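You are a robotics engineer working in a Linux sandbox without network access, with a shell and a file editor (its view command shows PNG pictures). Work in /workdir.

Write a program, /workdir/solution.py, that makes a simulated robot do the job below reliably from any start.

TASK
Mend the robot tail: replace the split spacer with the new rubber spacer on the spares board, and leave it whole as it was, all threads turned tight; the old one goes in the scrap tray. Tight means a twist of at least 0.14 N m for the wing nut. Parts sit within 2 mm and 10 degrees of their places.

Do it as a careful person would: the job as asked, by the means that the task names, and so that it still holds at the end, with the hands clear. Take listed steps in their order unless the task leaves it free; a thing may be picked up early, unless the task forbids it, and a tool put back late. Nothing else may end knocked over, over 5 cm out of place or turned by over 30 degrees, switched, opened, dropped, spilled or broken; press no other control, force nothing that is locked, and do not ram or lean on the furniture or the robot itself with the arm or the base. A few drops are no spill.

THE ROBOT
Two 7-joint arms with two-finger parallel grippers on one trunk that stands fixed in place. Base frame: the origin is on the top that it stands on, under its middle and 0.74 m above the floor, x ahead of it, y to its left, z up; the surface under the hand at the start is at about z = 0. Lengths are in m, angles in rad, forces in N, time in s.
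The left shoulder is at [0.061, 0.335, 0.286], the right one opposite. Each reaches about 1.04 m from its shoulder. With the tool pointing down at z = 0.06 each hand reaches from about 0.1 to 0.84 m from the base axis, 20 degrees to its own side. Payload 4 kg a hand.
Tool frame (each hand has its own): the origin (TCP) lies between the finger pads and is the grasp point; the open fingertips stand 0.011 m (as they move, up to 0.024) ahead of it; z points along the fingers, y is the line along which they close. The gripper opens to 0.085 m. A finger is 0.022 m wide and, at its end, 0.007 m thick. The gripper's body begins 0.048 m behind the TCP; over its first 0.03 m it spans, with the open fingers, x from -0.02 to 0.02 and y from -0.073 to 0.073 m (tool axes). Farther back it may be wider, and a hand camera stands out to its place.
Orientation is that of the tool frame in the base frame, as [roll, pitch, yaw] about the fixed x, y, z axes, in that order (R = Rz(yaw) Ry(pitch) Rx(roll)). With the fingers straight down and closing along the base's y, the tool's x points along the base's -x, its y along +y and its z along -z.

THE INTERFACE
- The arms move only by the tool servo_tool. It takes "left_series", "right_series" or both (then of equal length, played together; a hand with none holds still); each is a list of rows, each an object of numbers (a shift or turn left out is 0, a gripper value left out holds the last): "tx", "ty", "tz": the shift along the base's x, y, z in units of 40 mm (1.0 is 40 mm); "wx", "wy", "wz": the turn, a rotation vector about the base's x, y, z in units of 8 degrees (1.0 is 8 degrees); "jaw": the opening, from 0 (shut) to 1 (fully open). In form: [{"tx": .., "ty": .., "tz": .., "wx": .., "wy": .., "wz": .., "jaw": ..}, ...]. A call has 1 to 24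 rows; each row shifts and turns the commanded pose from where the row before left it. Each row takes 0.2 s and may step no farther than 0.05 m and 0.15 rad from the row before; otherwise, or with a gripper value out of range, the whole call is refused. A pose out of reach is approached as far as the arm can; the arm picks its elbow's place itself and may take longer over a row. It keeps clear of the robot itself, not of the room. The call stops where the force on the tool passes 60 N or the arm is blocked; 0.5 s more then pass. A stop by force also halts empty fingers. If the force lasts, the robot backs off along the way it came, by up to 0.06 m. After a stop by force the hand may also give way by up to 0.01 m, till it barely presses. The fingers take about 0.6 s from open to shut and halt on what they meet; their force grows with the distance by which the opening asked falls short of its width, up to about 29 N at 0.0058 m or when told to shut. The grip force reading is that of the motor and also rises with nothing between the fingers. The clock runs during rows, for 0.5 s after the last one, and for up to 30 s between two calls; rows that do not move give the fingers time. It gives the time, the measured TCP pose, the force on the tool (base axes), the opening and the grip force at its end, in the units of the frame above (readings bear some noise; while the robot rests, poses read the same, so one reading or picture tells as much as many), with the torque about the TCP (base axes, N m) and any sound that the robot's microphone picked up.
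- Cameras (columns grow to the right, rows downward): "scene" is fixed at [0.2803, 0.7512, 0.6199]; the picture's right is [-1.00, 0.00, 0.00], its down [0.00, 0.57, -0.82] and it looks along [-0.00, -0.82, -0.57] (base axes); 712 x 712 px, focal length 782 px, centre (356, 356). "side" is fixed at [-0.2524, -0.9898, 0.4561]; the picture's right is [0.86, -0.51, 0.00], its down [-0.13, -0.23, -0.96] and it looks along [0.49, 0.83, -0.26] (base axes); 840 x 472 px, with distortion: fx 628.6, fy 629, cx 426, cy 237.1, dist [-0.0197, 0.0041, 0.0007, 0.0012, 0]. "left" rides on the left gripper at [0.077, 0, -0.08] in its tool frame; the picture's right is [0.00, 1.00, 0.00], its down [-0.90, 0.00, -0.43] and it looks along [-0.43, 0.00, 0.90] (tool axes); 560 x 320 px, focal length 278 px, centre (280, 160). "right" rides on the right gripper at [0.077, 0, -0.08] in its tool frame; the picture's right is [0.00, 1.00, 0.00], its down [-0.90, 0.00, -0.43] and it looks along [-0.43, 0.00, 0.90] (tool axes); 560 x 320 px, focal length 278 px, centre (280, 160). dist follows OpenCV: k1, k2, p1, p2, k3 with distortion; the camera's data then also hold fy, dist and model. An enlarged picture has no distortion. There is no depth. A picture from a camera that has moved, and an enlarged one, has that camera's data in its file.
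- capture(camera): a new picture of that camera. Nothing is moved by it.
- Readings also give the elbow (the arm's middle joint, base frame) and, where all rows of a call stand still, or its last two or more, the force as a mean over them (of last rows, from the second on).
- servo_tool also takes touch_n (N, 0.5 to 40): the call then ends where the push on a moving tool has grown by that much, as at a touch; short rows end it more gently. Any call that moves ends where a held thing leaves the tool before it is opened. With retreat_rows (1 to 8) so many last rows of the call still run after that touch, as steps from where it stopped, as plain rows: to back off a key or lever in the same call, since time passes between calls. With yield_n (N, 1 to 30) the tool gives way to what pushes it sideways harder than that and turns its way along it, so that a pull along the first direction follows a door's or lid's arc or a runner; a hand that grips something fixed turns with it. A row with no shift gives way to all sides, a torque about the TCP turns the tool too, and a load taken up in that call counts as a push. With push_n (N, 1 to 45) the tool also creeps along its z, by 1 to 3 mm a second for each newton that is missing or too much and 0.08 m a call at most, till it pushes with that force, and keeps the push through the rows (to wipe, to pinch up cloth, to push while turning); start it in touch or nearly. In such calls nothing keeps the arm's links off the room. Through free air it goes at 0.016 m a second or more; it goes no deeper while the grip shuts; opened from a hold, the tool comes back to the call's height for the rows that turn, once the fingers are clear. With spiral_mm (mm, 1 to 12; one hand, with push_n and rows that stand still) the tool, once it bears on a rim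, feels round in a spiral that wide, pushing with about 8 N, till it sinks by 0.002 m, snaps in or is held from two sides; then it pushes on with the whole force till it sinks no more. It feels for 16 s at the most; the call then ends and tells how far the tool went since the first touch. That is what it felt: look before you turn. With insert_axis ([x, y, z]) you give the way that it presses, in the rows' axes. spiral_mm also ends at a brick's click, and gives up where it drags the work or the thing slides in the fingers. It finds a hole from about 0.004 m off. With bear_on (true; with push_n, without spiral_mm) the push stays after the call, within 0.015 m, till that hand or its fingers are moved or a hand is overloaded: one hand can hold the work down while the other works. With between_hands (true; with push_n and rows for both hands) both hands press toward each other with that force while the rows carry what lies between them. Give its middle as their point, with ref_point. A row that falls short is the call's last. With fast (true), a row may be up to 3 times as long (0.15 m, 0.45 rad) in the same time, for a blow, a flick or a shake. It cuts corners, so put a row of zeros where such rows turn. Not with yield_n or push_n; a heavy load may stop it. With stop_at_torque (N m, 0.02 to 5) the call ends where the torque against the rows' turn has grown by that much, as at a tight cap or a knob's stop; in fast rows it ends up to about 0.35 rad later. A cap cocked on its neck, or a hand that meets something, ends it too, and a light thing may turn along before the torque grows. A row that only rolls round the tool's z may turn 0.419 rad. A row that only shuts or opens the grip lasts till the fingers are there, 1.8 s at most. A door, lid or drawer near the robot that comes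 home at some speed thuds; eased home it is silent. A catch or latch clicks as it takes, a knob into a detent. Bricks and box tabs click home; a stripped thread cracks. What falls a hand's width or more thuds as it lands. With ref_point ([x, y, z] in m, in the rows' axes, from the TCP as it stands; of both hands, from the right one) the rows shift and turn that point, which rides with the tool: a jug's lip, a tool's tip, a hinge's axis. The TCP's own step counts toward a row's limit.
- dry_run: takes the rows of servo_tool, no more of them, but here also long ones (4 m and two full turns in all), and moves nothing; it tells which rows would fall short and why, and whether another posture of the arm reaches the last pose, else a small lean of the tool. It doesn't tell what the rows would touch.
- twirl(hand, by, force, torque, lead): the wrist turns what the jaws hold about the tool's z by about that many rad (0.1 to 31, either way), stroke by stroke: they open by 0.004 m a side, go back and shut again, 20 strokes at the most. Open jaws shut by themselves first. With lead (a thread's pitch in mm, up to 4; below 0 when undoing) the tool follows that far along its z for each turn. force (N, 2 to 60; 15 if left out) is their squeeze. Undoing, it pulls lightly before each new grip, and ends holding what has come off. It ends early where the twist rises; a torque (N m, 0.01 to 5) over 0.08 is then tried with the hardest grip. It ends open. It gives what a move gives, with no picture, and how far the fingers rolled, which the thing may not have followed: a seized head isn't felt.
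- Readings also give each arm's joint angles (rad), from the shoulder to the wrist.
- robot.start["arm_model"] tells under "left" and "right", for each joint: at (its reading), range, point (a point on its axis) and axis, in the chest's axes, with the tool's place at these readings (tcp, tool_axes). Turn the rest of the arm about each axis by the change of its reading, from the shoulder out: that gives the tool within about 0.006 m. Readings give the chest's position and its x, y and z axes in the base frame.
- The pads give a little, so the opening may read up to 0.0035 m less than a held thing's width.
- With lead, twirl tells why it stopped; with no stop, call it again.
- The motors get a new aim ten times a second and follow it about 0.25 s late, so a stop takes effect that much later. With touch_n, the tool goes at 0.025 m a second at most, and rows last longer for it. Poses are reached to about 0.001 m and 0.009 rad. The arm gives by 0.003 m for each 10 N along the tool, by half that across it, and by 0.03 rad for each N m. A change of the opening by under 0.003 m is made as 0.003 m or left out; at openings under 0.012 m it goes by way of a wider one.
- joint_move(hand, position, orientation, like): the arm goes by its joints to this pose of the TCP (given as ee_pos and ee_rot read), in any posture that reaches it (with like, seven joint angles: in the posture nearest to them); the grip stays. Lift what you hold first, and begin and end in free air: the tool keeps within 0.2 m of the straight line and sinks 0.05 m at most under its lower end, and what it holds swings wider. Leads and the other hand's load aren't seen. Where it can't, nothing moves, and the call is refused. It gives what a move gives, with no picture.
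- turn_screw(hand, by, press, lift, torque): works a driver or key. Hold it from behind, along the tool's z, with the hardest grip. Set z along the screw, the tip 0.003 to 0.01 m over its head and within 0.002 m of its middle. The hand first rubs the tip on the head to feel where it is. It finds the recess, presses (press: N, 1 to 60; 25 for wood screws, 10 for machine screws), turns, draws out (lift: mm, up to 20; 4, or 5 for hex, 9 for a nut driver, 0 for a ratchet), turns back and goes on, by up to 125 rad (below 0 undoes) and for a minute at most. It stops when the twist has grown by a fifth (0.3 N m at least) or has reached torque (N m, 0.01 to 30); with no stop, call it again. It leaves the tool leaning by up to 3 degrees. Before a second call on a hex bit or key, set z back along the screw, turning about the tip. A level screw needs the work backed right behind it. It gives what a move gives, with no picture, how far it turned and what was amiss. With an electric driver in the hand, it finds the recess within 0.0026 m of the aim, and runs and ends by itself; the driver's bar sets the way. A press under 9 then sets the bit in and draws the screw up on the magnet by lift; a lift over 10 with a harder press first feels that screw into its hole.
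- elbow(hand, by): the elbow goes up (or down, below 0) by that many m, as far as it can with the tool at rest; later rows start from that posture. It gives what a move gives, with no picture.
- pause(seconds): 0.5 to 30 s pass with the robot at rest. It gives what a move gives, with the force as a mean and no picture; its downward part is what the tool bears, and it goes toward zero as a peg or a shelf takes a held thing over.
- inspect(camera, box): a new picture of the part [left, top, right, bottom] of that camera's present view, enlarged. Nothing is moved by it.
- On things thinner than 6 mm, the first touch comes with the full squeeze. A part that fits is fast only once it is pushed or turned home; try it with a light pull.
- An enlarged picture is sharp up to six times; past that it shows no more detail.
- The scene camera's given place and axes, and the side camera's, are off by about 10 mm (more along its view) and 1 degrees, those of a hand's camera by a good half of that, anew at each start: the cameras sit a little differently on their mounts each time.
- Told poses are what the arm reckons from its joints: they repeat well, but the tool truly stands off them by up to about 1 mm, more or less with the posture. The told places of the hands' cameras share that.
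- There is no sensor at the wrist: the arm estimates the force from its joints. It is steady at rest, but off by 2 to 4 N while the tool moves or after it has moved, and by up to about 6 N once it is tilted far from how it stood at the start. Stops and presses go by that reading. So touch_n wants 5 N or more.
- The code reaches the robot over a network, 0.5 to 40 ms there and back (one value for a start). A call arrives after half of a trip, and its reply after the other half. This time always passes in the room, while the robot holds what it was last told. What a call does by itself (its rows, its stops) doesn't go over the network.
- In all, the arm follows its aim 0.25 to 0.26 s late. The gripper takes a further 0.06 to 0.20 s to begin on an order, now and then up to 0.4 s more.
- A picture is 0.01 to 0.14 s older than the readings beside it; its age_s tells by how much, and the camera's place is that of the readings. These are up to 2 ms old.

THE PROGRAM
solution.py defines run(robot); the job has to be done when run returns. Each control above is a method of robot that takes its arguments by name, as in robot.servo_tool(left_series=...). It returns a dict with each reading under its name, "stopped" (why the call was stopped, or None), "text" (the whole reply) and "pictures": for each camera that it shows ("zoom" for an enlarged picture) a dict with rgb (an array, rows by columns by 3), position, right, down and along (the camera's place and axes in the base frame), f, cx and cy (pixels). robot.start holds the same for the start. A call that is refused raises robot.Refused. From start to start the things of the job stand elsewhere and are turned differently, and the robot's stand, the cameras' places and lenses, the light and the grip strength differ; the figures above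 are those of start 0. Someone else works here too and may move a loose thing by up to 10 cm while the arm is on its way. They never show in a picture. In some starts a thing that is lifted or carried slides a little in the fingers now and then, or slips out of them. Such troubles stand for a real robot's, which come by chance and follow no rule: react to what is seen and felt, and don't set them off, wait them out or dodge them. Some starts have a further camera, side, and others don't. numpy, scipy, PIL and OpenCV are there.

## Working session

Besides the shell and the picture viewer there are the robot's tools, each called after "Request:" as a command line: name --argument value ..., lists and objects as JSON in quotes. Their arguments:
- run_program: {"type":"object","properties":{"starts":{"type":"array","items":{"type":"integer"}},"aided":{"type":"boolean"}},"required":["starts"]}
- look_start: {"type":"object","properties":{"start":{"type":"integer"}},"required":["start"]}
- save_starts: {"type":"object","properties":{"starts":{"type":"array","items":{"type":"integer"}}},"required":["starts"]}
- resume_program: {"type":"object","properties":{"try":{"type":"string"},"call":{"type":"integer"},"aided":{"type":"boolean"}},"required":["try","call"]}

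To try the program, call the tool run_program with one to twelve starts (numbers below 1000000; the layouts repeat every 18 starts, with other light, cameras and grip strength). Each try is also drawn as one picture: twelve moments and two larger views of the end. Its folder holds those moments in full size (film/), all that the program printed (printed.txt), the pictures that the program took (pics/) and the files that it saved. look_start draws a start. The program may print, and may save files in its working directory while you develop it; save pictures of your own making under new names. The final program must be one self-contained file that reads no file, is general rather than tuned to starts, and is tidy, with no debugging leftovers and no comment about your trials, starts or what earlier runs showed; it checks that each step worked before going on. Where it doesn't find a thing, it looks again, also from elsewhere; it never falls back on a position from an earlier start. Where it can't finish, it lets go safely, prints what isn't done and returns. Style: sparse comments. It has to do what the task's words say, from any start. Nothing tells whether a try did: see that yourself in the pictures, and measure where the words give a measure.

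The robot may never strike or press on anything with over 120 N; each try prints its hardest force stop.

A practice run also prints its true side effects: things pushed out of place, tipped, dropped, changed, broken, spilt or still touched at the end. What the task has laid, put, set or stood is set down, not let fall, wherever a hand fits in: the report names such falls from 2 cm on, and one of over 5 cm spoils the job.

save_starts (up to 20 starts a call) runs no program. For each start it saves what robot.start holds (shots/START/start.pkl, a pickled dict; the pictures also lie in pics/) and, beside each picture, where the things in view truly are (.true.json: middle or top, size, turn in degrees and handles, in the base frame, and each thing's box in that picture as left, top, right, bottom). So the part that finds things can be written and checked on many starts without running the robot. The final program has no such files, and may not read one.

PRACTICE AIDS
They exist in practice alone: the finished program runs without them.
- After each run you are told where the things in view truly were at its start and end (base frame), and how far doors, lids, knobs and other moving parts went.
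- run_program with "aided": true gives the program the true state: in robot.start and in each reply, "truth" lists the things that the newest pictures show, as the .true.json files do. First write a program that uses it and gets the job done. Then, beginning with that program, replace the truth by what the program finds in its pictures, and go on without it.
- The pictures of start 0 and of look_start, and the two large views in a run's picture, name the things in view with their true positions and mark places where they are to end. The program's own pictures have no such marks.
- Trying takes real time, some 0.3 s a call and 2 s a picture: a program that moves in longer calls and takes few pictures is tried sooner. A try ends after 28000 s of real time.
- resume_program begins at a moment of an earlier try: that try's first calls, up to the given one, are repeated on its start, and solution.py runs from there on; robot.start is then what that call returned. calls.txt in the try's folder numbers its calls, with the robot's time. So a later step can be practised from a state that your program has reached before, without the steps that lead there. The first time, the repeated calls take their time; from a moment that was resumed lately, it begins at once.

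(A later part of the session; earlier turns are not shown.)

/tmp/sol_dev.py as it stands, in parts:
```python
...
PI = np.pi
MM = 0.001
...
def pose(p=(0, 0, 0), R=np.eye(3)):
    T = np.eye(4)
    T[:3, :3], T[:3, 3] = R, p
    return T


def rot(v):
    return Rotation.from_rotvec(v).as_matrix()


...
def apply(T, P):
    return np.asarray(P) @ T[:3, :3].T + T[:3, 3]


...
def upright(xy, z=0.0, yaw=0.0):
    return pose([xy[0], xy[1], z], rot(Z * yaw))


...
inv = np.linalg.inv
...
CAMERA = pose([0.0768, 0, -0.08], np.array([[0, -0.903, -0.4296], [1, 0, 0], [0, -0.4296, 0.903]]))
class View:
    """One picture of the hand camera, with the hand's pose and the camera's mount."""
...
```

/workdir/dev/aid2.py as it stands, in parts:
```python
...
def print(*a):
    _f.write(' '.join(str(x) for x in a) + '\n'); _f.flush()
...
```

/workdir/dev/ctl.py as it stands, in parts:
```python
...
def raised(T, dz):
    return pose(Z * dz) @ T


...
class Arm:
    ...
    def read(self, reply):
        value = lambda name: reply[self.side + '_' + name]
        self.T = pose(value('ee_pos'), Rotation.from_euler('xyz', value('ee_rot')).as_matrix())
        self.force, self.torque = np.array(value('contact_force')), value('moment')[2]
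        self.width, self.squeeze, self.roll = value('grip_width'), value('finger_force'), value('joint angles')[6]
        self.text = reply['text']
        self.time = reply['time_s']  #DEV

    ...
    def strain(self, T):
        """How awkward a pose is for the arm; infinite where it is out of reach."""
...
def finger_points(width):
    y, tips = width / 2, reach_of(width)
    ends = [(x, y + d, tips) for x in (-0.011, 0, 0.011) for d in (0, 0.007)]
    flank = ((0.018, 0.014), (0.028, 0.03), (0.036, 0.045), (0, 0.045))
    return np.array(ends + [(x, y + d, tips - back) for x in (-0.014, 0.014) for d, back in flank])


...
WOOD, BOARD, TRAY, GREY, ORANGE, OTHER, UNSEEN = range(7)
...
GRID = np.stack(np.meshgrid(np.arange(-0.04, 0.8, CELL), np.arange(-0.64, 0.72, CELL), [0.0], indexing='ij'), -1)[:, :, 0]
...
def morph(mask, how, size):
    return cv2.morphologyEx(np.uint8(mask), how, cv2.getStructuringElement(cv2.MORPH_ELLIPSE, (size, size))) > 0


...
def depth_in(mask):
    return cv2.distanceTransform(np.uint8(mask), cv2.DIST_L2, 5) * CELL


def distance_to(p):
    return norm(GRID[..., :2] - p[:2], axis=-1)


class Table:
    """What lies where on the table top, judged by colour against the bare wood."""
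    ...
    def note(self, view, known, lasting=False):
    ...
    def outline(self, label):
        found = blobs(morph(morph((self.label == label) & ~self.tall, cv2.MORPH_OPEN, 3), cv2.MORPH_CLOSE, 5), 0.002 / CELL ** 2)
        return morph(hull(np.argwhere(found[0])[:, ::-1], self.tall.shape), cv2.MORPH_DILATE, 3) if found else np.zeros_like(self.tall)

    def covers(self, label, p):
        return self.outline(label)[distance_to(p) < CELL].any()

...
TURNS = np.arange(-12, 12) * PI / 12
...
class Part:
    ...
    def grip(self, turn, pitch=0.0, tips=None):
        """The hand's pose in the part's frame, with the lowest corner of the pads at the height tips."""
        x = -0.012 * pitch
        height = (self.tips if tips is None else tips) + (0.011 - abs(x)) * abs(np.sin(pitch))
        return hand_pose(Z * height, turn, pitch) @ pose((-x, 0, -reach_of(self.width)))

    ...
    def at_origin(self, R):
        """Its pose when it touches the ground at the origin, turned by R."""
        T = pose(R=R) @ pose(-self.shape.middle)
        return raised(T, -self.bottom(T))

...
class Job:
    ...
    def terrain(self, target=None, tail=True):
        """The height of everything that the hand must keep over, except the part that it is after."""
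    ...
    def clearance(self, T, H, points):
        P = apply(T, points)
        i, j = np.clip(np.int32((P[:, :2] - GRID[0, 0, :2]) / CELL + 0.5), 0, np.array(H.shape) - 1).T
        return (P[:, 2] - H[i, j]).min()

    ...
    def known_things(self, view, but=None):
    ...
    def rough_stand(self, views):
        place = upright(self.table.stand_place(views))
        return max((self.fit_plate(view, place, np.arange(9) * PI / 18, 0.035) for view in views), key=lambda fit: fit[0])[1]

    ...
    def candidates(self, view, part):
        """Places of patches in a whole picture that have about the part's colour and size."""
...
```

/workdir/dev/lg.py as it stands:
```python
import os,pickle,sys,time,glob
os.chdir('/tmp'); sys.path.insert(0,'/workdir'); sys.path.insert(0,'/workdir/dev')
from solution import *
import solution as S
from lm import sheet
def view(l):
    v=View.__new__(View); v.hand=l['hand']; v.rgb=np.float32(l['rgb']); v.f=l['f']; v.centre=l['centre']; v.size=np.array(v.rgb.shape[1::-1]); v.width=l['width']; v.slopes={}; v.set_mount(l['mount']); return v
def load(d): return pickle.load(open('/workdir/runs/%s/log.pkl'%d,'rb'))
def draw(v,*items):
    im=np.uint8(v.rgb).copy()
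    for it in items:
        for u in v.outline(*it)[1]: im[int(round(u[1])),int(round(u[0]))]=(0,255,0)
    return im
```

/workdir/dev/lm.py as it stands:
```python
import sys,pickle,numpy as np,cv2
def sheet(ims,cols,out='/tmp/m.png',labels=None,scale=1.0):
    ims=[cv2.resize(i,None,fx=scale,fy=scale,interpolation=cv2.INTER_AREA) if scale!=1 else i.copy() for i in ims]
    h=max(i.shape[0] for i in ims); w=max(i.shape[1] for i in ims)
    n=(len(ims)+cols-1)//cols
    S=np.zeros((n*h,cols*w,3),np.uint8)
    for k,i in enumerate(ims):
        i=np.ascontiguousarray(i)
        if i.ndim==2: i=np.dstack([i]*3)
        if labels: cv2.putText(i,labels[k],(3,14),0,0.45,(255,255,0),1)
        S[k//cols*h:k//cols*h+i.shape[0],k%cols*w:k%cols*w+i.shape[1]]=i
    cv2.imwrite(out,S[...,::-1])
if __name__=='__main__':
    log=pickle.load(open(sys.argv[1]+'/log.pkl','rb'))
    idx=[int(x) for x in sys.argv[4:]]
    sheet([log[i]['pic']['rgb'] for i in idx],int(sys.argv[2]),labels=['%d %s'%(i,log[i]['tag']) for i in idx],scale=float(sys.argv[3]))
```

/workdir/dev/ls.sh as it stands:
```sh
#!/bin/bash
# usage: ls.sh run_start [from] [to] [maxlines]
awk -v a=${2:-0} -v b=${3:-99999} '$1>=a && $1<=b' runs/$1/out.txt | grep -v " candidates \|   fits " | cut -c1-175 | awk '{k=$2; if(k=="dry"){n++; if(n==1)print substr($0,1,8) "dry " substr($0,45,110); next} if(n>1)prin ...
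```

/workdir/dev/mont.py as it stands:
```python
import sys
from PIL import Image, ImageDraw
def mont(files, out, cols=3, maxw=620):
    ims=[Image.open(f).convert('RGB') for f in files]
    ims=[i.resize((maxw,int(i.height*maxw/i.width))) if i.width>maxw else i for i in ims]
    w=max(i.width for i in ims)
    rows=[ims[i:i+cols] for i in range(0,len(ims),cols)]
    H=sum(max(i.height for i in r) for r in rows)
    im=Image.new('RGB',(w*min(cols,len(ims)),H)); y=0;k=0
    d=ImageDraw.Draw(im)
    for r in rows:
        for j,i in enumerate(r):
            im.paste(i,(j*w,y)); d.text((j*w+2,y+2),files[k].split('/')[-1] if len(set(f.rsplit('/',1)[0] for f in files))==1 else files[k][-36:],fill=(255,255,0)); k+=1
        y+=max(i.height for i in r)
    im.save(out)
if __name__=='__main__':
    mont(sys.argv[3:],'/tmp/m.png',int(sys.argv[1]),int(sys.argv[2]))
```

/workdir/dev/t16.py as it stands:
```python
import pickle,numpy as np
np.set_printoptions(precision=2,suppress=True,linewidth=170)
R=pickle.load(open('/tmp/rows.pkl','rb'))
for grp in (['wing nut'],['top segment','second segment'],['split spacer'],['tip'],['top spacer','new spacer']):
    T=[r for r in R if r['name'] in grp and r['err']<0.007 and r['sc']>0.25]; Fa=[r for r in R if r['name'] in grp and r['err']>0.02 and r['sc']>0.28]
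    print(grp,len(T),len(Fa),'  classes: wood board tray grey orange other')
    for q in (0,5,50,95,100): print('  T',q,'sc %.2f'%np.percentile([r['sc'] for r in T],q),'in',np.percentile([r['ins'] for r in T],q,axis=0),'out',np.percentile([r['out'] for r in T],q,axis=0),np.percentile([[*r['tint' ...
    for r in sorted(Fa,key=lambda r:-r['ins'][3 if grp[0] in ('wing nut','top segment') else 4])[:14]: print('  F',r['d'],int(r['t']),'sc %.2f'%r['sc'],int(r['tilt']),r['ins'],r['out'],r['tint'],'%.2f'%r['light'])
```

```bash
cd /workdir && ls /tmp/rows.pkl && python3 dev/t16.py
```

```text
/tmp/rows.pkl
['wing nut'] 194 38   classes: wood board tray grey orange other
  T 0 sc 0.29 in [0.   0.   0.   0.27 0.   0.  ] out [0.77 0.   0.   0.   0.   0.  ] [-0.21 -0.29  0.46]
  T 5 sc 0.36 in [0.02 0.   0.   0.49 0.   0.  ] out [0.99 0.   0.   0.   0.   0.  ] [-0.16 -0.25  0.57]
  T 50 sc 0.50 in [0.21 0.   0.   0.78 0.   0.  ] out [1. 0. 0. 0. 0. 0.] [-0.12 -0.2   0.77]
  T 95 sc 0.69 in [0.49 0.   0.   0.98 0.   0.03] out [1. 0. 0. 0. 0. 0.] [-0.04 -0.12  1.07]
  T 100 sc 0.77 in [0.7  0.   0.   1.   0.   0.49] out [1.   0.01 0.   0.23 0.14 0.01] [ 0.05 -0.01  1.51]
  F start2006 912 sc 0.32 88 [0. 0. 0. 1. 0. 0.] [0. 0. 0. 1. 0. 0.] [-0.16 -0.33] 0.47
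  F start2006 449 sc 0.42 1 [0.26 0.   0.   0.74 0.   0.  ] [1. 0. 0. 0. 0. 0.] [-0.12 -0.2 ] 0.88
  F start2004 1051 sc 0.54 101 [0.32 0.   0.   0.68 0.   0.  ] [0.52 0.   0.   0.48 0.   0.  ] [-0.14 -0.3 ] 0.33
  F start2006 1057 sc 0.43 91 [0.32 0.   0.   0.68 0.   0.  ] [0.48 0.   0.   0.52 0.   0.  ] [-0.1  -0.16] 1.19
  F start2006 735 sc 0.38 86 [0.16 0.19 0.   0.65 0.   0.  ] [0.41 0.34 0.   0.12 0.13 0.01] [-0.1  -0.14] 0.84
  F start2006 456 sc 0.47 0 [0.39 0.   0.   0.61 0.   0.  ] [1. 0. 0. 0. 0. 0.] [-0.11 -0.18] 0.77
  F start2006 752 sc 0.29 91 [0.22 0.21 0.   0.56 0.   0.  ] [0.42 0.31 0.   0.12 0.14 0.01] [-0.1  -0.13] 0.73
  F start2005 317 sc 0.28 85 [0.18 0.13 0.   0.45 0.21 0.04] [0.25 0.42 0.   0.08 0.24 0.01] [-0.08 -0.12] 0.57
  F start2005 641 sc 0.30 89 [0.22 0.14 0.   0.39 0.22 0.02] [0.25 0.42 0.   0.08 0.24 0.01] [-0.08 -0.11] 0.60
  F start2006 755 sc 0.33 91 [0.01 0.01 0.   0.36 0.6  0.02] [0.51 0.15 0.   0.14 0.19 0.01] [0.53 0.58] 0.76
  F start2005 703 sc 0.44 90 [0.75 0.   0.   0.25 0.   0.  ] [0.99 0.   0.   0.01 0.   0.  ] [-0.03 -0.07] 0.89
  F start2007 680 sc 0.41 94 [0.5  0.26 0.   0.24 0.   0.  ] [0.6  0.31 0.   0.08 0.   0.  ] [-0.03 -0.02] 0.79
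  F start2006 765 sc 0.33 90 [0.3  0.42 0.02 0.21 0.   0.05] [0.16 0.32 0.   0.51 0.   0.01] [-0.14 -0.16] 0.49
  F start2006 778 sc 0.28 80 [0.52 0.42 0.   0.04 0.   0.01] [0.6  0.04 0.   0.36 0.   0.  ] [-0.08 -0.09] 0.55
['top segment', 'second segment'] 103 14   classes: wood board tray grey orange other
  T 0 sc 0.52 in [0.   0.   0.   0.93 0.   0.  ] out [0.69 0.   0.   0.   0.   0.  ] [-0.19 -0.3   0.88]
  T 5 sc 0.71 in [0.   0.   0.   0.98 0.   0.  ] out [0.89 0.   0.   0.   0.   0.  ] [-0.18 -0.28  0.92]
  T 50 sc 0.82 in [0. 0. 0. 1. 0. 0.] out [1. 0. 0. 0. 0. 0.] [-0.16 -0.25  1.04]
  T 95 sc 0.89 in [0.02 0.   0.   1.   0.   0.01] out [1.   0.   0.   0.   0.   0.01] [-0.15 -0.23  1.22]
  T 100 sc 0.91 in [0.04 0.   0.01 1.   0.   0.05] out [1.   0.   0.11 0.31 0.   0.11] [-0.14 -0.22  1.35]
  F start3001 651 sc 0.44 94 [0. 0. 0. 1. 0. 0.] [0. 0. 0. 1. 0. 0.] [-0.15 -0.22] 1.10
  F start3001 804 sc 0.53 86 [0. 0. 0. 1. 0. 0.] [0. 0. 0. 1. 0. 0.] [-0.17 -0.23] 1.02
  F start3001 692 sc 0.36 88 [0. 0. 0. 1. 0. 0.] [0.12 0.   0.   0.76 0.   0.12] [-0.15 -0.21] 1.18
  F start3001 645 sc 0.28 89 [0.01 0.42 0.   0.56 0.   0.01] [0.5  0.39 0.   0.04 0.05 0.01] [-0.12 -0.17] 1.33
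  F start3001 701 sc 0.30 89 [0.   0.47 0.   0.53 0.   0.  ] [0.54 0.34 0.   0.02 0.1  0.01] [-0.14 -0.16] 1.09
  F start3001 857 sc 0.28 91 [0.   0.48 0.   0.52 0.   0.  ] [0.55 0.34 0.   0.03 0.06 0.01] [-0.16 -0.17] 1.02
  F start3001 660 sc 0.59 79 [0.38 0.12 0.   0.49 0.   0.  ] [0.55 0.35 0.   0.01 0.08 0.01] [-0.11 -0.16] 0.99
  F start3001 608 sc 0.43 89 [0. 0. 1. 0. 0. 0.] [0.44 0.   0.56 0.   0.   0.  ] [ 0.68 -0.18] 0.48
  F start3001 770 sc 0.30 90 [0.   0.   0.86 0.   0.   0.14] [0.46 0.   0.51 0.   0.   0.03] [ 0.74 -0.17] 0.31
  F start3001 843 sc 0.30 92 [0.82 0.   0.17 0.   0.   0.01] [0.57 0.   0.37 0.   0.   0.06] [ 0.02 -0.04] 0.83
  F start3001 875 sc 0.29 90 [0. 0. 1. 0. 0. 0.] [0.42 0.   0.54 0.   0.   0.04] [ 0.69 -0.23] 0.66
  F start3001 909 sc 0.48 88 [0.75 0.   0.25 0.   0.   0.  ] [0.55 0.   0.43 0.   0.   0.01] [ 0.03 -0.04] 0.78
  F start3001 942 sc 0.34 92 [1. 0. 0. 0. 0. 0.] [0.56 0.   0.43 0.   0.   0.01] [ 0.02 -0.05] 0.71
  F start3003 499 sc 0.70 90 [1. 0. 0. 0. 0. 0.] [0.6  0.   0.4  0.   0.   0.01] [ 0.01 -0.03] 0.45
['split spacer'] 16 0   classes: wood board tray grey orange other
  T 0 sc 0.76 in [0.  0.  0.  0.  0.  0.8] out [0. 0. 0. 0. 0. 0.] [0.15 0.   0.36]
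  T 5 sc 0.77 in [0.   0.   0.   0.   0.   0.82] out [0. 0. 0. 0. 0. 0.] [0.16 0.01 0.38]
  T 50 sc 0.82 in [0.   0.   0.07 0.   0.   0.9 ] out [0. 0. 1. 0. 0. 0.] [0.18 0.06 0.5 ]
  T 95 sc 0.85 in [0.03 0.   0.17 0.   0.   0.99] out [0.83 0.   1.   0.16 0.   0.01] [0.2  0.08 0.59]
  T 100 sc 0.85 in [0.05 0.   0.18 0.   0.01 0.99] out [0.84 0.   1.   0.18 0.   0.01] [0.2  0.09 0.59]
['tip'] 121 0   classes: wood board tray grey orange other
  T 0 sc 0.51 in [0.   0.   0.   0.   0.63 0.  ] out [0.69 0.   0.   0.   0.   0.  ] [0.46 0.3  0.36]
  T 5 sc 0.59 in [0.   0.   0.   0.   0.84 0.  ] out [0.7 0.  0.  0.  0.  0. ] [0.47 0.38 0.41]
  T 50 sc 0.79 in [0.   0.   0.   0.   0.97 0.03] out [1. 0. 0. 0. 0. 0.] [0.52 0.56 0.5 ]
  T 95 sc 0.86 in [0.01 0.   0.   0.   1.   0.15] out [1.   0.   0.   0.29 0.   0.01] [0.57 0.68 0.7 ]
  T 100 sc 0.88 in [0.01 0.   0.01 0.   1.   0.37] out [1.   0.   0.   0.3  0.   0.01] [0.58 0.71 0.77]
['top spacer', 'new spacer'] 100 2   classes: wood board tray grey orange other
  T 0 sc 0.47 in [0.   0.   0.   0.   0.99 0.  ] out [0. 0. 0. 0. 0. 0.] [0.5  0.45 0.51]
  T 5 sc 0.68 in [0.   0.   0.   0.   0.99 0.  ] out [0.21 0.   0.   0.   0.   0.  ] [0.51 0.5  0.54]
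  T 50 sc 0.77 in [0. 0. 0. 0. 1. 0.] out [0.75 0.   0.   0.   0.   0.  ] [0.53 0.57 0.65]
  T 95 sc 0.83 in [0.   0.   0.   0.   1.   0.01] out [1.   0.69 0.   0.23 0.   0.01] [0.55 0.64 0.85]
  T 100 sc 0.85 in [0.   0.   0.   0.   1.   0.01] out [1.   1.   0.   0.67 0.   0.02] [0.57 0.64 0.93]
  F start4001 371 sc 0.43 84 [1. 0. 0. 0. 0. 0.] [0.59 0.   0.   0.41 0.   0.  ] [ 0.   -0.01] 0.63
  F start4001 491 sc 0.29 1 [0.12 0.   0.   0.88 0.   0.  ] [0.55 0.   0.   0.45 0.   0.01] [-0.15 -0.25] 0.35
```

```bash
cd /workdir && tail -25 runs/023_start3003/out.txt | cut -c1-220; echo ------; bash dev/ls.sh 023_start1006 300 2000 60
```

```text
  720    dry left hand would fall short: row 3, 4 (row 3: joint 4 at its end (1 is at the shoulder); short by 0.133 m and 0.0 rad; another posture of the arm reach
  720    dry left hand would fall short: row 1 (row 1: joint 4 at its end (1 is at the shoulder); short by 0.131 m and 0.0 rad; another posture of the arm reaches 
  720    dry left hand would fall short: row 3, 4 (row 3: joint 4 at its end (1 is at the shoulder); short by 0.133 m and 0.0 rad; another posture of the arm reach
  720    dry left hand would fall short: row 1, 2 (row 1: joint 4 at its end (1 is at the shoulder); short by 0.083 m and 0.0 rad; another posture of the arm reach
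  720    dry left hand would fall short: row 3, 4, 5 (row 3: joint 4 at its end (1 is at the shoulder); short by 0.085 m and 0.0 rad; another posture of the arm re
  720    dry left hand would fall short: row 1, 2 (row 1: joint 4 at its end (1 is at the shoulder); short by 0.131 m and 0.0 rad; another posture of the arm reach
  720    dry left hand would fall short: row 3, 4 (row 3: joint 4 at its end (1 is at the shoulder); short by 0.133 m and 0.0 rad; another posture of the arm reach
  720    dry left hand would fall short: row 1, 2 (row 1: joint 4 at its end (1 is at the shoulder); short by 0.035 m and 0.0 rad; another posture of the arm reach
  720    dry left hand would fall short: row 3, 4, 5 (row 3: joint 4 at its end (1 is at the shoulder); short by 0.037 m and 0.0 rad; another posture of the arm re
  720    dry left hand would fall short: row 1, 2 (row 1: joint 4 at its end (1 is at the shoulder); short by 0.131 m and 0.0 rad; another posture of the arm reach
  720    dry left hand would fall short: row 3, 4 (row 3: joint 4 at its end (1 is at the shoulder); short by 0.133 m and 0.0 rad; another posture of the arm reach
  720    dry left hand would fall short: row 1, 2 (row 1: joint 4 at its end (1 is at the shoulder); short by 0.083 m and 0.0 rad; another posture of the arm reach
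  720    dry left hand would fall short: row 3, 4 (row 3: joint 4 at its end (1 is at the shoulder); short by 0.085 m and 0.0 rad; another posture of the arm reach
  726 candidates [[0.0839,-0.3063,0.01],[0.0934,-0.2302,0.01],[0.4286,0.1097,0.01],[0.4208,-0.3485,0.01],[0.3905,-0.3327,0.01],[0.477,-0.3014,0.01],[0.2977,-0.2288,0.01],[0.3672,-0.3196,0.01],[0.4622,-0.2441,0.01],[0.412
  730 fit top segment True 0.6957 0 [0.467,-0.2275,0.0161] [-29.0332,-49.3951] -30.44 err [55.9,-131.3,-23.0] yaw -148.0 tilt 0
  730 MISHAP NoRoom('no clear pose is in reach') 
  741    >> ['left hand out of reach, approached as far as the arm can: row 4 (row 4: joint 4 at its end (1 is at the shoulder); short by 0.028 m and 0.052 rad)']
  743 GIVE UP NoRoom('no clear pose is in reach')
  743    >> ['left hand out of reach, approached as far as the arm can: row 1 (row 1: joint 4 at its end (1 is at the shoulder); short by 0.015 m and 0.052 rad)']
  744 MISHAP Mishap('the hand fell short of its goal') 
  746    >> ['left hand out of reach, approached as far as the arm can: row 1 (row 1: joint 4 at its end (1 is at the shoulder); short by 0.012 m and 0.052 rad)']
  746 MISHAP Mishap('the hand fell short of its goal') 
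  749    >> ['left hand out of reach, approached as far as the arm can: row 1 (row 1: joint 4 at its end (1 is at the shoulder); short by 0.008 m and 0.035 rad)']
  749 MISHAP Mishap('the hand fell short of its goal') 
  752 END
------
```

```bash
cd /workdir && bash dev/ls.sh 023_start1006 0 2000 70; echo -----; bash dev/ls.sh 023_start1005 100 2000 70; echo ----; grep -v "   dry" runs/023_start3003/out.txt | tail -32 | cut -c1-170
```

```text
   17 cal 0.6936 0.8046 [0.2854,-0.0939,-0.0059] [0.2857,-0.0954,0.1606]
   18 cal 0.7329 0.7976 [0.2855,-0.0945,-0.0059] [0.2856,-0.0961,0.1607]
   22 cal 0.7851 0.8053 [0.2831,-0.0926,-0.0055] [0.2839,-0.0909,0.1589]
   25 cal 0.6234 0.8575 [0.2834,-0.0939,-0.0057] [0.2792,-0.0936,0.1589]
   26 cal 0.6374 0.8444 [0.2834,-0.0938,-0.0028] [0.2802,-0.094,0.1596]
   26 mount [4.7446,0.6529,-6.2477,-2.6754,-12.1252,2.1257,-0.7897,-0.5143,-10.2998,1.0687,0.0047] [0.3822,0.4464,0.2651,0.3019,1.352,0.5403,0.7056,0.368,0.5875,0.3457]
   31 fit new spacer True 0.7767 0.8884 [0.2262,0.1801,0.0082] [0.5255,0.1966] -0.0009 err [-0.7,0.1,0.2] yaw 173.0 tilt 0
   31 === bring tip lay_aside
   38 fit tip True 0.7951 0.9259 [0.2826,-0.0945,0.1665] [0.1162,-0.3453] -74.41 err [-0.3,-0.6,-0.5] yaw -74.0 tilt 0
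   47 gripped tip 0.018 25.5 [0.0007,-0.0002,0.0001] [0.7,1.5,0.7]
   47    >> ['heard: pop']
   49 drawn True [0.3,2.1,-3.8] , 1.0, 0.0], [0.0, 0.0, 1.0]] heard: pop
   58 fit tip True 0.8477 0.7977 [0.1718,-0.1721,0.0496] [-0.0148,-0.1929] 120.1 err [-0.2,-0.1,-0.4] yaw -75.0 tilt 0
   58 hold tip [-0.0001,-0.0001,-0.0] [-0.1282,-0.1344,0.0]
   62 set down tip -0.0002 [-1.3,1.7,0.3]
   65 fit tip True 0.758 0.9491 [0.1718,-0.1724,0.0005] [0.2393,-0.6073] 120.2 err [-0.2,-0.6,0.5] yaw -75.0 tilt 0
   67 fit tip True 0.7746 0.9601 [0.1719,-0.1727,0.001] [0.0759,-0.8021] 120.3 err [-0.1,-0.9,1.0] yaw -75.0 tilt 0
   74 gripped tip 0.018 25.7 [-0.0,0.0001,-0.0003] [-0.2,-2.1,2.1]
   82    >> ['heard: thud']
   86 === DROP tip r 0.012 pitch 0 [([0.084, 0.028, 0.017], 0)]
   88 stand 0.7633 [0.0001,0.001] -74.54
   88 fit tip False 0.1029 0 [0.2821,-0.0949,0.1675] [0.6648,-0.8775] -74.54 err [-84.8,-29.2,167.5] yaw -76.0 tilt 0
   95 fit tip True 0.7898 0.7358 [0.3675,-0.0659,0.0004] [-0.3646,-0.2918] -0.0009 err [0.4,0.1,0.4] yaw -76.0 tilt 0
   95 === bring tip lay_aside
   95 MISHAP NoRoom('no clear pose is in reach') 
  107 fit tip True 0.7911 0.7393 [0.3676,-0.0659,0.0011] [-0.4328,-0.3216] -0.0012 err [0.5,0.0,1.0] yaw -76.0 tilt 0
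  107 === RECOVERED
  107 MISHAP NoRoom('no clear pose is in reach') 
  119 fit tip True 0.7908 0.7296 [0.3676,-0.0659,0.001] [-0.4938,-0.3387] -0.0015 err [0.5,0.0,1.0] yaw -76.0 tilt 0
  119 MISHAP NoRoom('no clear pose is in reach') 
  139 fit tip True 0.7716 0.7276 [0.3677,-0.066,0.0012] [-0.4951,-0.2822] -0.0012 err [0.6,-0.1,1.2] yaw -76.0 tilt 0
  139 MISHAP NoRoom('no clear pose is in reach') 
  151 fit tip True 0.7815 0.7302 [0.3676,-0.0658,0.0013] [-0.4363,-0.2391] -0.0009 err [0.5,0.2,1.3] yaw -76.0 tilt 0
  151 MISHAP NoRoom('no clear pose is in reach') 
  170 fit tip True 0.8026 0.7329 [0.3676,-0.066,0.0012] [-0.4943,-0.217] -0.0009 err [0.4,-0.1,1.2] yaw -76.0 tilt 0
  170 MISHAP NoRoom('no clear pose is in reach') 
  181 fit tip True 0.782 0.7415 [0.3677,-0.066,0.0012] [-0.4752,-0.2922] -0.0012 err [0.6,-0.1,1.2] yaw -76.0 tilt 0
  181 MISHAP NoRoom('no clear pose is in reach') 
  202 fit tip True 0.7949 0.7368 [0.3676,-0.0659,0.001] [-0.4955,-0.2393] -0.001 err [0.5,-0.0,1.0] yaw -76.0 tilt 0
  202 MISHAP NoRoom('no clear pose is in reach') 
  214 fit tip True 0.7794 0.7393 [0.3681,-0.0662,0.0008] [-0.5113,-0.1298] -0.0006 err [1.0,-0.2,0.8] yaw -76.0 tilt 0
  214 MISHAP NoRoom('no clear pose is in reach') 
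  226 GIVE UP NoRoom('no clear pose is in reach')
  228 END
-----
  109 fetched tip 0.0175
  130 fit tip True 0.8066 0.8953 [0.3219,-0.1771,0.0092] [0.309,-57.292] 0.309 err [0.0,-0.1,-0.0] yaw -180.0 tilt 90
  134 fit tip True 0.812 0.8938 [0.3218,-0.1775,0.0091] [0.3419,-57.2945] 0.3419 err [-0.1,-0.5,-0.0] yaw -180.0 tilt 90
  141 gripped tip 0.0175 30.9 [0.0003,-0.0,0.0002] [0.0,0.3,-0.1]
  151 fit tip False 0.245 0 [0.2795,-0.0494,0.0637] [0.4702,-57.2792] -87.76 err [-4.4,-2.4,-43.7] yaw 125.0 tilt 7
  162 MISHAP Mishap('the tip was not seen in the fingers') 
  176 fit tip True 0.7815 0.9624 [0.3394,-0.0261,0.0093] [56.1196,-11.5151] 78.4 err [0.1,0.5,-0.0] yaw -102.0 tilt 90
  187 fit tip True 0.643 0.9292 [0.3397,-0.0258,0.0089] [56.0591,-11.7385] 78.17 err [0.3,0.7,0.4] yaw -102.0 tilt 90
  197 gripped tip 0.0181 31.2 [-0.0,-0.0002,-0.0008] [0.7,1.0,0.3]
  206 fit tip True 0.7797 0.6186 [0.3451,0.0442,0.0569] [57.1381,-0.5117] -1.554 err [2.0,0.0,-1.9] yaw -94.0 tilt 88
  206 hold tip [-0.0021,0.0002,0.0013] [0.306,-2.977,-0.0149]
  210 set down tip -0.0018 [-1.2,-0.2,0.8]
  213 fit tip True 0.674 0.9516 [0.3404,0.0486,0.0089] [57.2741,-0.3506] -7.081 err [-0.6,0.5,0.4] yaw -90.0 tilt 90
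  222 fit tip True 0.844 0.7999 [0.3411,0.048,0.009] [57.2956,0.0995] -59.08 err [0.1,0.1,-0.0] yaw -90.0 tilt 90
  230 gripped tip 0.0175 31 [-0.0001,0.0002,-0.0006] [-1.7,0.3,-1.1]
  241 fit tip True 0.7449 0.7578 [0.3191,-0.0085,0.0505] [0.2918,0.0921] -149.9 err [-0.8,-0.5,1.5] yaw -143.0 tilt 0
  241 hold tip [0.0001,-0.0001,-0.0019] [-0.4691,-0.0366,0.0]
  245 set down tip 0.0005 [-2.2,0.4,1.6]
  248 fit tip True 0.8128 0.8351 [0.3198,-0.0087,0.0017] [0.0514,-0.1344] -150.1 err [-0.2,0.3,1.7] yaw -143.0 tilt 0
  257 fit tip True 0.7821 0.9511 [0.3202,-0.0086,0.0009] [0.2389,-0.7566] -150.1 err [0.3,0.1,0.9] yaw -143.0 tilt 0
  264 gripped tip 0.0175 30.7 [-0.0004,-0.0001,0.0002] [0.6,0.9,0.3]
  274 fit tip True 0.7717 0.8748 [0.3199,-0.1949,0.0486] [-0.0626,0.3828] 105 err [-0.1,1.2,-0.4] yaw -143.0 tilt 0
  274 hold tip [-0.0012,0.0,0.0013] [0.0303,0.4379,-0.0477]
  278 set down tip -0.0004 [-0.5,0.4,0.2]
  281 fit tip True 0.7239 0.9516 [0.32,-0.1973,0.0005] [0.1817,-0.5428] 105.4 err [0.0,-0.4,0.5] yaw -143.0 tilt 0
  281 === RECOVERED
  283 fit tip True 0.7232 0.9406 [0.3199,-0.197,0.0002] [0.3439,-0.3251] 105.4 err [0.0,-0.1,0.2] yaw -143.0 tilt 0
  293 gripped tip 0.0175 30.7 [-0.0003,0.0003,0.0001] [-0.7,0.4,0.2]
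  300    >> ['heard: thud']
  304 === DROP tip r 0.004 pitch 0 [([0.05, -0.042, 0.009], 90)]
  309 stand 0.6984 [0.0001,0.0001] -148.5
  309 fit tip False 0.0592 0 [0.4171,-0.1029,0.166] [-0.4209,-0.0412] -148.5 err [-50.0,41.1,174.0] yaw -62.0 tilt 90
  315 fit tip True 0.7716 0.9792 [0.4816,-0.1359,0.0096] [-51.0563,-25.9194] -63.08 err [-0.5,0.4,-0.0] yaw -62.0 tilt 90
  315 === bring tip lay_aside
  315 MISHAP NoRoom('no clear pose is in reach') 
  331 fit tip True 0.7115 0.9739 [0.4817,-0.1359,0.0096] [-51.0459,-25.9506] -63.05 err [-0.5,0.4,-0.0] yaw -62.0 tilt 90
  331 MISHAP NoRoom('no clear pose is in reach') 
  341    >> ['left hand out of reach, approached as far as the arm can: row 4 (row 4: joint 6 at its end (1 is at the shoulder); short by 0.023 m and 0.0 rad)']
  348 fit tip True 0.6902 0.9719 [0.482,-0.1358,0.0094] [-50.9032,-26.2678] -62.7 err [-0.1,0.4,-0.0] yaw -62.0 tilt 90
  348 MISHAP NoRoom('no clear pose is in reach') 
  364 fit tip True 0.7431 0.9746 [0.482,-0.1359,0.0095] [-50.9491,-26.1479] -62.83 err [-0.1,0.4,-0.0] yaw -62.0 tilt 90
  364 MISHAP NoRoom('no clear pose is in reach') 
  374    >> ['left hand out of reach, approached as far as the arm can: row 4 (row 4: joint 6 at its end (1 is at the shoulder); short by 0.024 m and 0.0 rad)']
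  382 fit tip True 0.7087 0.9725 [0.4819,-0.1359,0.0094] [-50.9696,-26.1312] -62.86 err [-0.2,0.3,-0.0] yaw -62.0 tilt 90
  382 MISHAP NoRoom('no clear pose is in reach') 
  398 fit tip True 0.7214 0.9729 [0.4817,-0.1357,0.0095] [-51.0084,-26.036] -62.96 err [-0.4,0.5,-0.0] yaw -62.0 tilt 90
  398 MISHAP NoRoom('no clear pose is in reach') 
  407    >> ['left hand out of reach, approached as far as the arm can: row 4 (row 4: joint 6 at its end (1 is at the shoulder); short by 0.026 m and 0.0 rad)']
  415 fit tip True 0.7515 0.9731 [0.4818,-0.136,0.0095] [-50.9802,-26.0835] -62.9 err [-0.4,0.3,-0.0] yaw -62.0 tilt 90
  415 MISHAP NoRoom('no clear pose is in reach') 
  431 fit tip True 0.7247 0.9698 [0.4818,-0.136,0.0094] [-50.9939,-26.0934] -62.9 err [-0.3,0.3,-0.0] yaw -62.0 tilt 90
  431 MISHAP NoRoom('no clear pose is in reach') 
  441    >> ['left hand out of reach, approached as far as the arm can: row 4 (row 4: joint 6 at its end (1 is at the shoulder); short by 0.024 m and 0.0 rad)']
  442 GIVE UP NoRoom('no clear pose is in reach')
  443 END
----
  574 fit top segment True 0.7162 0 [0.3664,-0.2746,0.0208] [49.4517,-28.7985] 61.34 err [-35.9,-167.6,-18.7] yaw -148.0 tilt 0
  579 tray [0.4204,-0.3052] [0.1115,0.0916] 59.74
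  594 fetched top segment 0.0027
  594 MISHAP Mishap('the fingers missed the top segment') 
  606 candidates [[0.438,0.061,0.01],[0.0245,-0.1779,0.01],[0.4039,-0.3613,0.01],[0.4722,-0.3081,0.01],[0.3036,-0.2273,0.01],[0.1695,-0.23,0.01],[0.4435,-0.3578,0.01],[0.
  610 fit top segment True 0.744 0 [0.4449,-0.237,0.0163] [-29.1128,-49.344] -30.19 err [33.7,-140.8,-22.9] yaw -148.0 tilt 0
  626 fetched top segment 0.0027
  626 MISHAP Mishap('the fingers missed the top segment') 
  638 candidates [[0.077,-0.3115,0.01],[0.4166,0.101,0.01],[0.0802,-0.2372,0.01],[0.3967,-0.355,0.01],[0.4484,-0.2556,0.01],[0.2985,-0.2278,0.01],[0.3573,-0.333,0.01],[0.
  642 fit top segment True 0.772 0 [0.4438,-0.2332,0.0161] [-28.7048,-49.5867] -30.09 err [32.7,-137.0,-23.1] yaw -148.0 tilt 0
  655 fetched top segment 0.0027
  655 MISHAP Mishap('the fingers missed the top segment') 
  666 candidates [[0.0777,-0.311,0.01],[0.0791,-0.2316,0.01],[0.416,0.1067,0.01],[0.4,-0.3521,0.01],[0.4536,-0.2536,0.01],[0.3088,-0.2271,0.01],[0.4802,-0.2945,0.01],[0.2
  670 fit top segment True 0.7041 0 [0.4544,-0.2344,0.0162] [-28.6418,-49.6219] -29.8 err [43.3,-138.2,-23.0] yaw -148.0 tilt 0
  685 fetched top segment 0.0027
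  685 MISHAP Mishap('the fingers missed the top segment') 
  698 candidates [[0.0809,-0.3087,0.01],[0.0881,-0.2329,0.01],[0.4248,0.1057,0.01],[0.4139,-0.3567,0.01],[0.4534,-0.2496,0.01],[0.4152,-0.229,0.01],[0.2959,-0.227,0.01],[
  701 fit top segment True 0.7063 0 [0.4574,-0.2321,0.0161] [-29.0407,-49.3905] -30.38 err [46.2,-135.8,-23.1] yaw -148.0 tilt 0
  714 fetched top segment 0.0027
  714 MISHAP Mishap('the fingers missed the top segment') 
  726 candidates [[0.0839,-0.3063,0.01],[0.0934,-0.2302,0.01],[0.4286,0.1097,0.01],[0.4208,-0.3485,0.01],[0.3905,-0.3327,0.01],[0.477,-0.3014,0.01],[0.2977,-0.2288,0.01],
  730 fit top segment True 0.6957 0 [0.467,-0.2275,0.0161] [-29.0332,-49.3951] -30.44 err [55.9,-131.3,-23.0] yaw -148.0 tilt 0
  730 MISHAP NoRoom('no clear pose is in reach') 
  741    >> ['left hand out of reach, approached as far as the arm can: row 4 (row 4: joint 4 at its end (1 is at the shoulder); short by 0.028 m and 0.052 rad)']
  743 GIVE UP NoRoom('no clear pose is in reach')
  743    >> ['left hand out of reach, approached as far as the arm can: row 1 (row 1: joint 4 at its end (1 is at the shoulder); short by 0.015 m and 0.052 rad)']
  744 MISHAP Mishap('the hand fell short of its goal') 
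  746    >> ['left hand out of reach, approached as far as the arm can: row 1 (row 1: joint 4 at its end (1 is at the shoulder); short by 0.012 m and 0.052 rad)']
  746 MISHAP Mishap('the hand fell short of its goal') 
  749    >> ['left hand out of reach, approached as far as the arm can: row 1 (row 1: joint 4 at its end (1 is at the shoulder); short by 0.008 m and 0.035 rad)']
  749 MISHAP Mishap('the hand fell short of its goal') 
  752 END
```

```bash
cd /workdir && ls runs/023_start1006/ | head -5; ls runs/023_start1006/film; python3 dev/mont.py 2 1500 runs/023_start1006/film/$(ls runs/023_start1006/film | tail -1) runs/023_start1005/film/$(ls runs/023_start1005/film | tail -1) runs/023_start1006/map.png runs/023_start1005/map.png
```

```text
calls.txt
film
film.png
log.pkl
map.png
00_0s.png
01_16s.png
02_32s.png
03_49s.png
04_68s.png
05_86s.png
06_97s.png
07_116s.png
08_141s.png
09_167s.png
10_200s.png
11_228s.png
```

View /tmp/m.png

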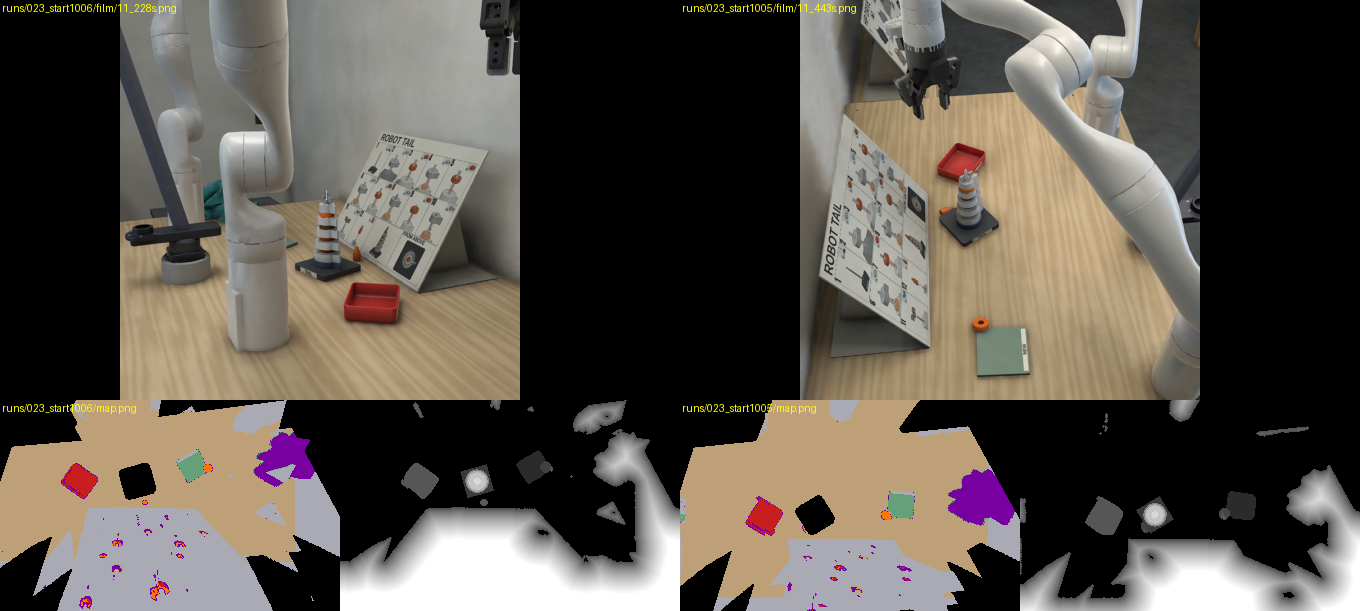

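```bash
cd /workdir && cat > dev/t17.py <<'EOF'
from lg import *
jobs=[]
for d in sorted(glob.glob('/workdir/runs/010_*')):
    r=int(d.split('start')[1])
    log=pickle.load(open(d+'/log.pkl','rb'))
    class R:
        start=pickle.load(open('/workdir/shots/%d/start.pkl'%r,'rb'))
        Refused=KeyError
    j=Job(R)
    V=[View(l['pic'],l['p'],CAMERA,l['w']) for l in log[:2]]
    j.table=Table(V); j.stand=j.rough_stand(V)
    for v in V: j.table.note(v,j.known_things(v),True)
    jobs.append((r,j.table,j.stand,upright(j.candidates(V[0],j.new)[0],0.008)))
    print(r,j.stand[:2,3].round(3),'tall dist',distance_to(j.stand[:3,3])[j.table.tall].min().round(3))
pickle.dump(jobs,open('/tmp/jobs.pkl','wb'))
EOF
python3 dev/t17.py; grep -h "DROP" runs/02[23]_*/out.txt | cut -c1-140
```

```text
11 [0.29  0.122] tall dist 0.125
2 [ 0.181 -0.025] tall dist 0.171
4 [ 0.211 -0.079] tall dist 0.14
8 [ 0.209 -0.134] tall dist 0.303
9 [ 0.408 -0.01 ] tall dist 0.092
   96 === DROP tip r 0.004 a -134.7 [-0.2091,-0.0218,0.009] 90 [0.082, 0.096, 0.009]
  224 === DROP tip r 0.05 a -0.2919 [0.0507,-0.0012,0.031] 0 [0.342, 0.116, 0.031]
   87 === DROP tip r 0.025 a -142.1 [-0.1252,-0.0832,0.009] 90 [0.151, -0.048, 0.009]
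  180 === DROP tip r 0.05 a -120.7 [-0.0119,-0.1292,0.009] 90 [0.265, -0.094, 0.009]
  311 === DROP tip r 0.012 a 78.2 [-0.1299,0.1488,0.009] 90 [0.147, 0.184, 0.009]
  443 === DROP tip r 0.05 a 57.41 [0.0269,0.0421,0.031] 0 [0.303, 0.077, 0.031]
   81 === DROP tip r 0.05 a -84.85 [0.004,-0.0499,0.031] 0 [0.267, -0.108, 0.031]
   88 === DROP tip r 0.025 a -51.72 [0.0839,-0.1588,0.009] 90 [0.438, -0.151, 0.009]
  250 === DROP tip r 0.1 a 35.32 [0.0807,0.0573,0.017] 0 [0.435, 0.066, 0.017]
  409 === DROP tip r 0.05 a 59.2 [0.0277,0.0423,0.031] 0 [0.382, 0.051, 0.031]
  319 === DROP wing nut r 0.004 a 66.75 [-0.1495,0.1138,0.008] 0 [0.064, 0.101, 0.008]
  404 === DROP wing nut r 0.1 a -148.2 [-0.0431,-0.0566,0.006] 127 [0.171, -0.07, 0.006]
  346 === DROP wing nut r 0.025 a -50.19 [0.0439,-0.0975,0.006] 127 [0.314, -0.116, 0.006]
  303 === DROP wing nut r 0.025 a 130 [-0.1651,0.1289,0.008] 0 [0.118, -0.002, 0.008]
  364 === DROP wing nut r 0.025 a 143.6 [-0.0963,0.0545,0.007] 90 [0.187, -0.077, 0.007]
   88 === DROP tip r 0.004 pitch 0 [([0.038, -0.065, 0.009], 90)]
  304 === DROP tip r 0.004 pitch 0 [([0.05, -0.042, 0.009], 90)]
   86 === DROP tip r 0.012 pitch 0 [([0.084, 0.028, 0.017], 0)]
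  306 === DROP wing nut r 0.025 pitch 0 [([0.02, 0.065, 0.012], 26)]
  550 === DROP wing nut r 0.05 pitch 1.2 [([-0.003, 0.088, 0.008], 0)]
  624 === DROP wing nut r 0.004 pitch 0 [([0.023, -0.148, 0.006], 127)]
  306 === DROP wing nut r 0.004 pitch 0 [([0.153, 0.077, 0.008], 180)]
  475 === DROP wing nut r 0.012 pitch 1.2 [([-0.062, 0.087, 0.007], 90)]
  721 === DROP wing nut r 0.012 pitch 0 [([0.007, -0.01, 0.155], 0)]
  320 === DROP wing nut r 0.025 pitch 0 [([-0.072, 0.037, 0.008], 0)]
  427 === DROP wing nut r 0.05 pitch 1.2 [([-0.002, 0.135, 0.007], 90)]
  338 === DROP top segment r 0.012 pitch 0 [([0.063, 0.181, 0.008], 180)]
  416 === DROP top segment r 0.025 pitch 1.2 [([-0.047, 0.044, 0.017], 90)]
  539 === DROP top segment r 0.012 pitch 0 [([0.109, 0.203, 0.018], 90)]
  366 === DROP top segment r 0.025 pitch 0 [([0.044, -0.205, 0.013], 90)]
  586 === DROP top segment r 0.012 pitch 1.2 [([0.011, 0.087, 0.008], 180)]
  702 === DROP top segment r 0.004 pitch 0 []
  759 === DROP top segment r 0.004 pitch 1.2 [([-0.014, 0.136, 0.008], 0)]
  835 === DROP top segment r 0.05 pitch 0 [([0.036, -0.077, 0.008], 0)]
  330 === DROP top segment r 0.05 pitch 0 [([-0.081, -0.086, 0.008], 180)]
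  423 === DROP top segment r 0.025 pitch 1.2 [([-0.142, 0.142, 0.008], 180)]
  486 === DROP top segment r 0.012 pitch 0 [([-0.25, -0.114, 0.008], 0)]
   88 === DROP new spacer r 0.05 pitch 0 [([0.01, -0.048, 0.019], 0)]
  199 === DROP new spacer r 0.035 pitch 1.2 [([-0.195, 0.15, 0.016], 90)]
  315 === DROP new spacer r 0.004 pitch 0 []
   54 === DROP new spacer r 0.035 pitch 0 [([0.087, 0.009, 0.007], 8)]
```

```bash
cd /workdir && cat > dev/t18.py <<'EOF'
from lg import *
rng=np.random.default_rng(0)
def slim(width):
    half = list(finger_points(width))
    half += [(x, d, -0.046) for x in (-0.022, 0.022) for d in (0, 0.04, 0.07)]
    half += [(x, d, -0.055) for x in (0.05, 0.07, 0.09, 0.10) for d in (0, 0.015, 0.028)]
    half += [(0.048 * np.cos(a), 0.048 * np.sin(a), z) for a in np.arange(5) * PI / 4 for z in np.linspace(-0.09, -0.33, 7)]
    return np.vstack([half, np.multiply(half, [1, -1, 1])])
def heights(self,base,slope):
    board, tray = self.outline(BOARD), self.outline(TRAY)
    strange = (self.label != WOOD) & ((self.label != UNSEEN) | (GRID[..., 0] > 0.5))
    strange = morph(strange & ~morph(board, cv2.MORPH_DILATE, 9) & ~tray, cv2.MORPH_OPEN, 3) | self.tall
    return np.maximum(np.maximum(0.008 * board, 0.032 * tray), strange * np.minimum(base + slope * depth_in(strange), 0.28))
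tot={}
for r,table,stand,new in pickle.load(open('/tmp/jobs.pkl','rb')):
    class R:
        start=pickle.load(open('/workdir/shots/%d/start.pkl'%r,'rb')); Refused=KeyError
    j=Job(R); j.table=table; j.stand=stand; j.new.pose=new
    res={}; n=0; fails=[]
    while n<40:
        a=rng.uniform(-PI,PI); rad=rng.uniform(0.04,0.15); xy=stand[:2,3]+rad*np.array([np.cos(a),np.sin(a)])
        p=[j.tip,j.tip,j.nut,j.upper,j.spacer][n%5]
        rr=p.shape.radius*0.7
        if distance_to(xy)[table.tall].min()<rr or rad<0.031+rr: continue
        loc=abs(apply(inv(stand),np.r_[xy,0])[:2]).max()
        if 0.05<loc<0.052+rr or table.covers(TRAY,xy): continue
        T=p.at_origin(rot(Y*PI/2)) if n%5==0 else np.eye(4)
        p.pose=upright(xy,0.014*(loc<0.052),rng.uniform(-PI,PI))@T; n+=1
        points=p.points(); frame,width=upright(p.middle,max(0,points[:,2].min())),2*p.shape.radius
        for name,(base,slope),hp,rolls,tw in (('A',(0.02,2),hand_points,(0,),0),('B',(0,1.4),hand_points,(0,),0),('C',(0,1.4),slim,(0,),0),('D',(0,1.4),slim,(0,-0.3,0.3),0),('E',(0,1.4),slim,(0,-0.3,0.3),1),('F',(0,1.4),hand_points,(0,-0.3,0.3),1)):
            table.heights=partial(heights,table,base,slope); H=j.terrain(p); ok=False
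            for turn,pitch,tips,back,roll in product(TURNS,np.arange(-4,5)*0.22,(1.5*MM,4*MM),(-0.006,0,0.006),rolls):
                T=frame@p.grip(turn,pitch,tips)@pose(X*back)
                w=width-0.008
                if tw: w=2*abs((points-p.middle)@T[:3,1]).max()-0.006
                if roll:
                    P=pose(Z*0.024); T=raised(T@P@pose(R=rot(X*roll))@inv(P),abs(np.sin(roll))*(w/2+0.014))
                pts=np.vstack([hp(w),hp(w+0.014)]) if not tw else hp(w+0.014)
                if j.clearance(T,H,pts)>0.5*MM and j.arm.strain(T)<np.inf: ok=True; break
            res.setdefault(name,[]).append(ok)
            if name=='E' and not ok: fails.append((p.name,round(rad,3),round(np.degrees(a))))
        p.pose=None
    print(r,{k:sum(v) for k,v in res.items()},fails,flush=True)
EOF
timeout 560 python3 dev/t18.py
```

```text
11 {'A': 34, 'B': 35, 'C': 38, 'D': 39, 'E': 39, 'F': 39} [('wing nut', 0.046, 136)]
2 {'A': 40, 'B': 40, 'C': 40, 'D': 40, 'E': 40, 'F': 40} []
4 {'A': 35, 'B': 39, 'C': 39, 'D': 39, 'E': 40, 'F': 40} []
8 {'A': 40, 'B': 40, 'C': 40, 'D': 40, 'E': 40, 'F': 40} []
9 {'A': 35, 'B': 36, 'C': 37, 'D': 38, 'E': 38, 'F': 38} [('wing nut', 0.083, 6), ('tip', 0.076, -11)]
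```

```bash
cd /workdir && python3 - <<'EOF'
s=open('dev/t18.py').read()
i=s.index("for name,(base,slope)"); j=s.index("\n",i)
s=s[:i]+"for name,(base,slope),hp,rolls,tw in (('G',(0,1.4),hand_points,(0,),1),('H',(0,1.4),slim,(0,),1),('E',(0,1.4),hand_points,(0,),2)):"+s[j:]
s=s.replace("product(TURNS,np.arange(-4,5)*0.22,(1.5*MM,4*MM)","product(TURNS,np.arange(-4,5)*0.22 if tw<2 else np.arange(-5,6)*0.22,(1.5*MM,4*MM)")
s=s.replace("pts=np.vstack([hp(w),hp(w+0.014)]) if not tw else hp(w+0.014)","pts=np.vstack([hp(w),hp(w+0.014)])")
open('dev/t18.py','w').write(s)
EOF
timeout 560 python3 dev/t18.py
```

```text
11 {'G': 35, 'H': 38, 'E': 36} [('tip', 0.049, 44), ('wing nut', 0.046, 136), ('top segment', 0.087, 0), ('wing nut', 0.089, 14)]
2 {'G': 40, 'H': 40, 'E': 40} []
4 {'G': 38, 'H': 39, 'E': 38} [('tip', 0.048, 40), ('tip', 0.044, -26)]
8 {'G': 39, 'H': 39, 'E': 39} [('wing nut', 0.049, 58)]
9 {'G': 36, 'H': 38, 'E': 36} [('wing nut', 0.048, 140), ('top spacer', 0.082, -48), ('wing nut', 0.083, 6), ('tip', 0.076, -11)]
```

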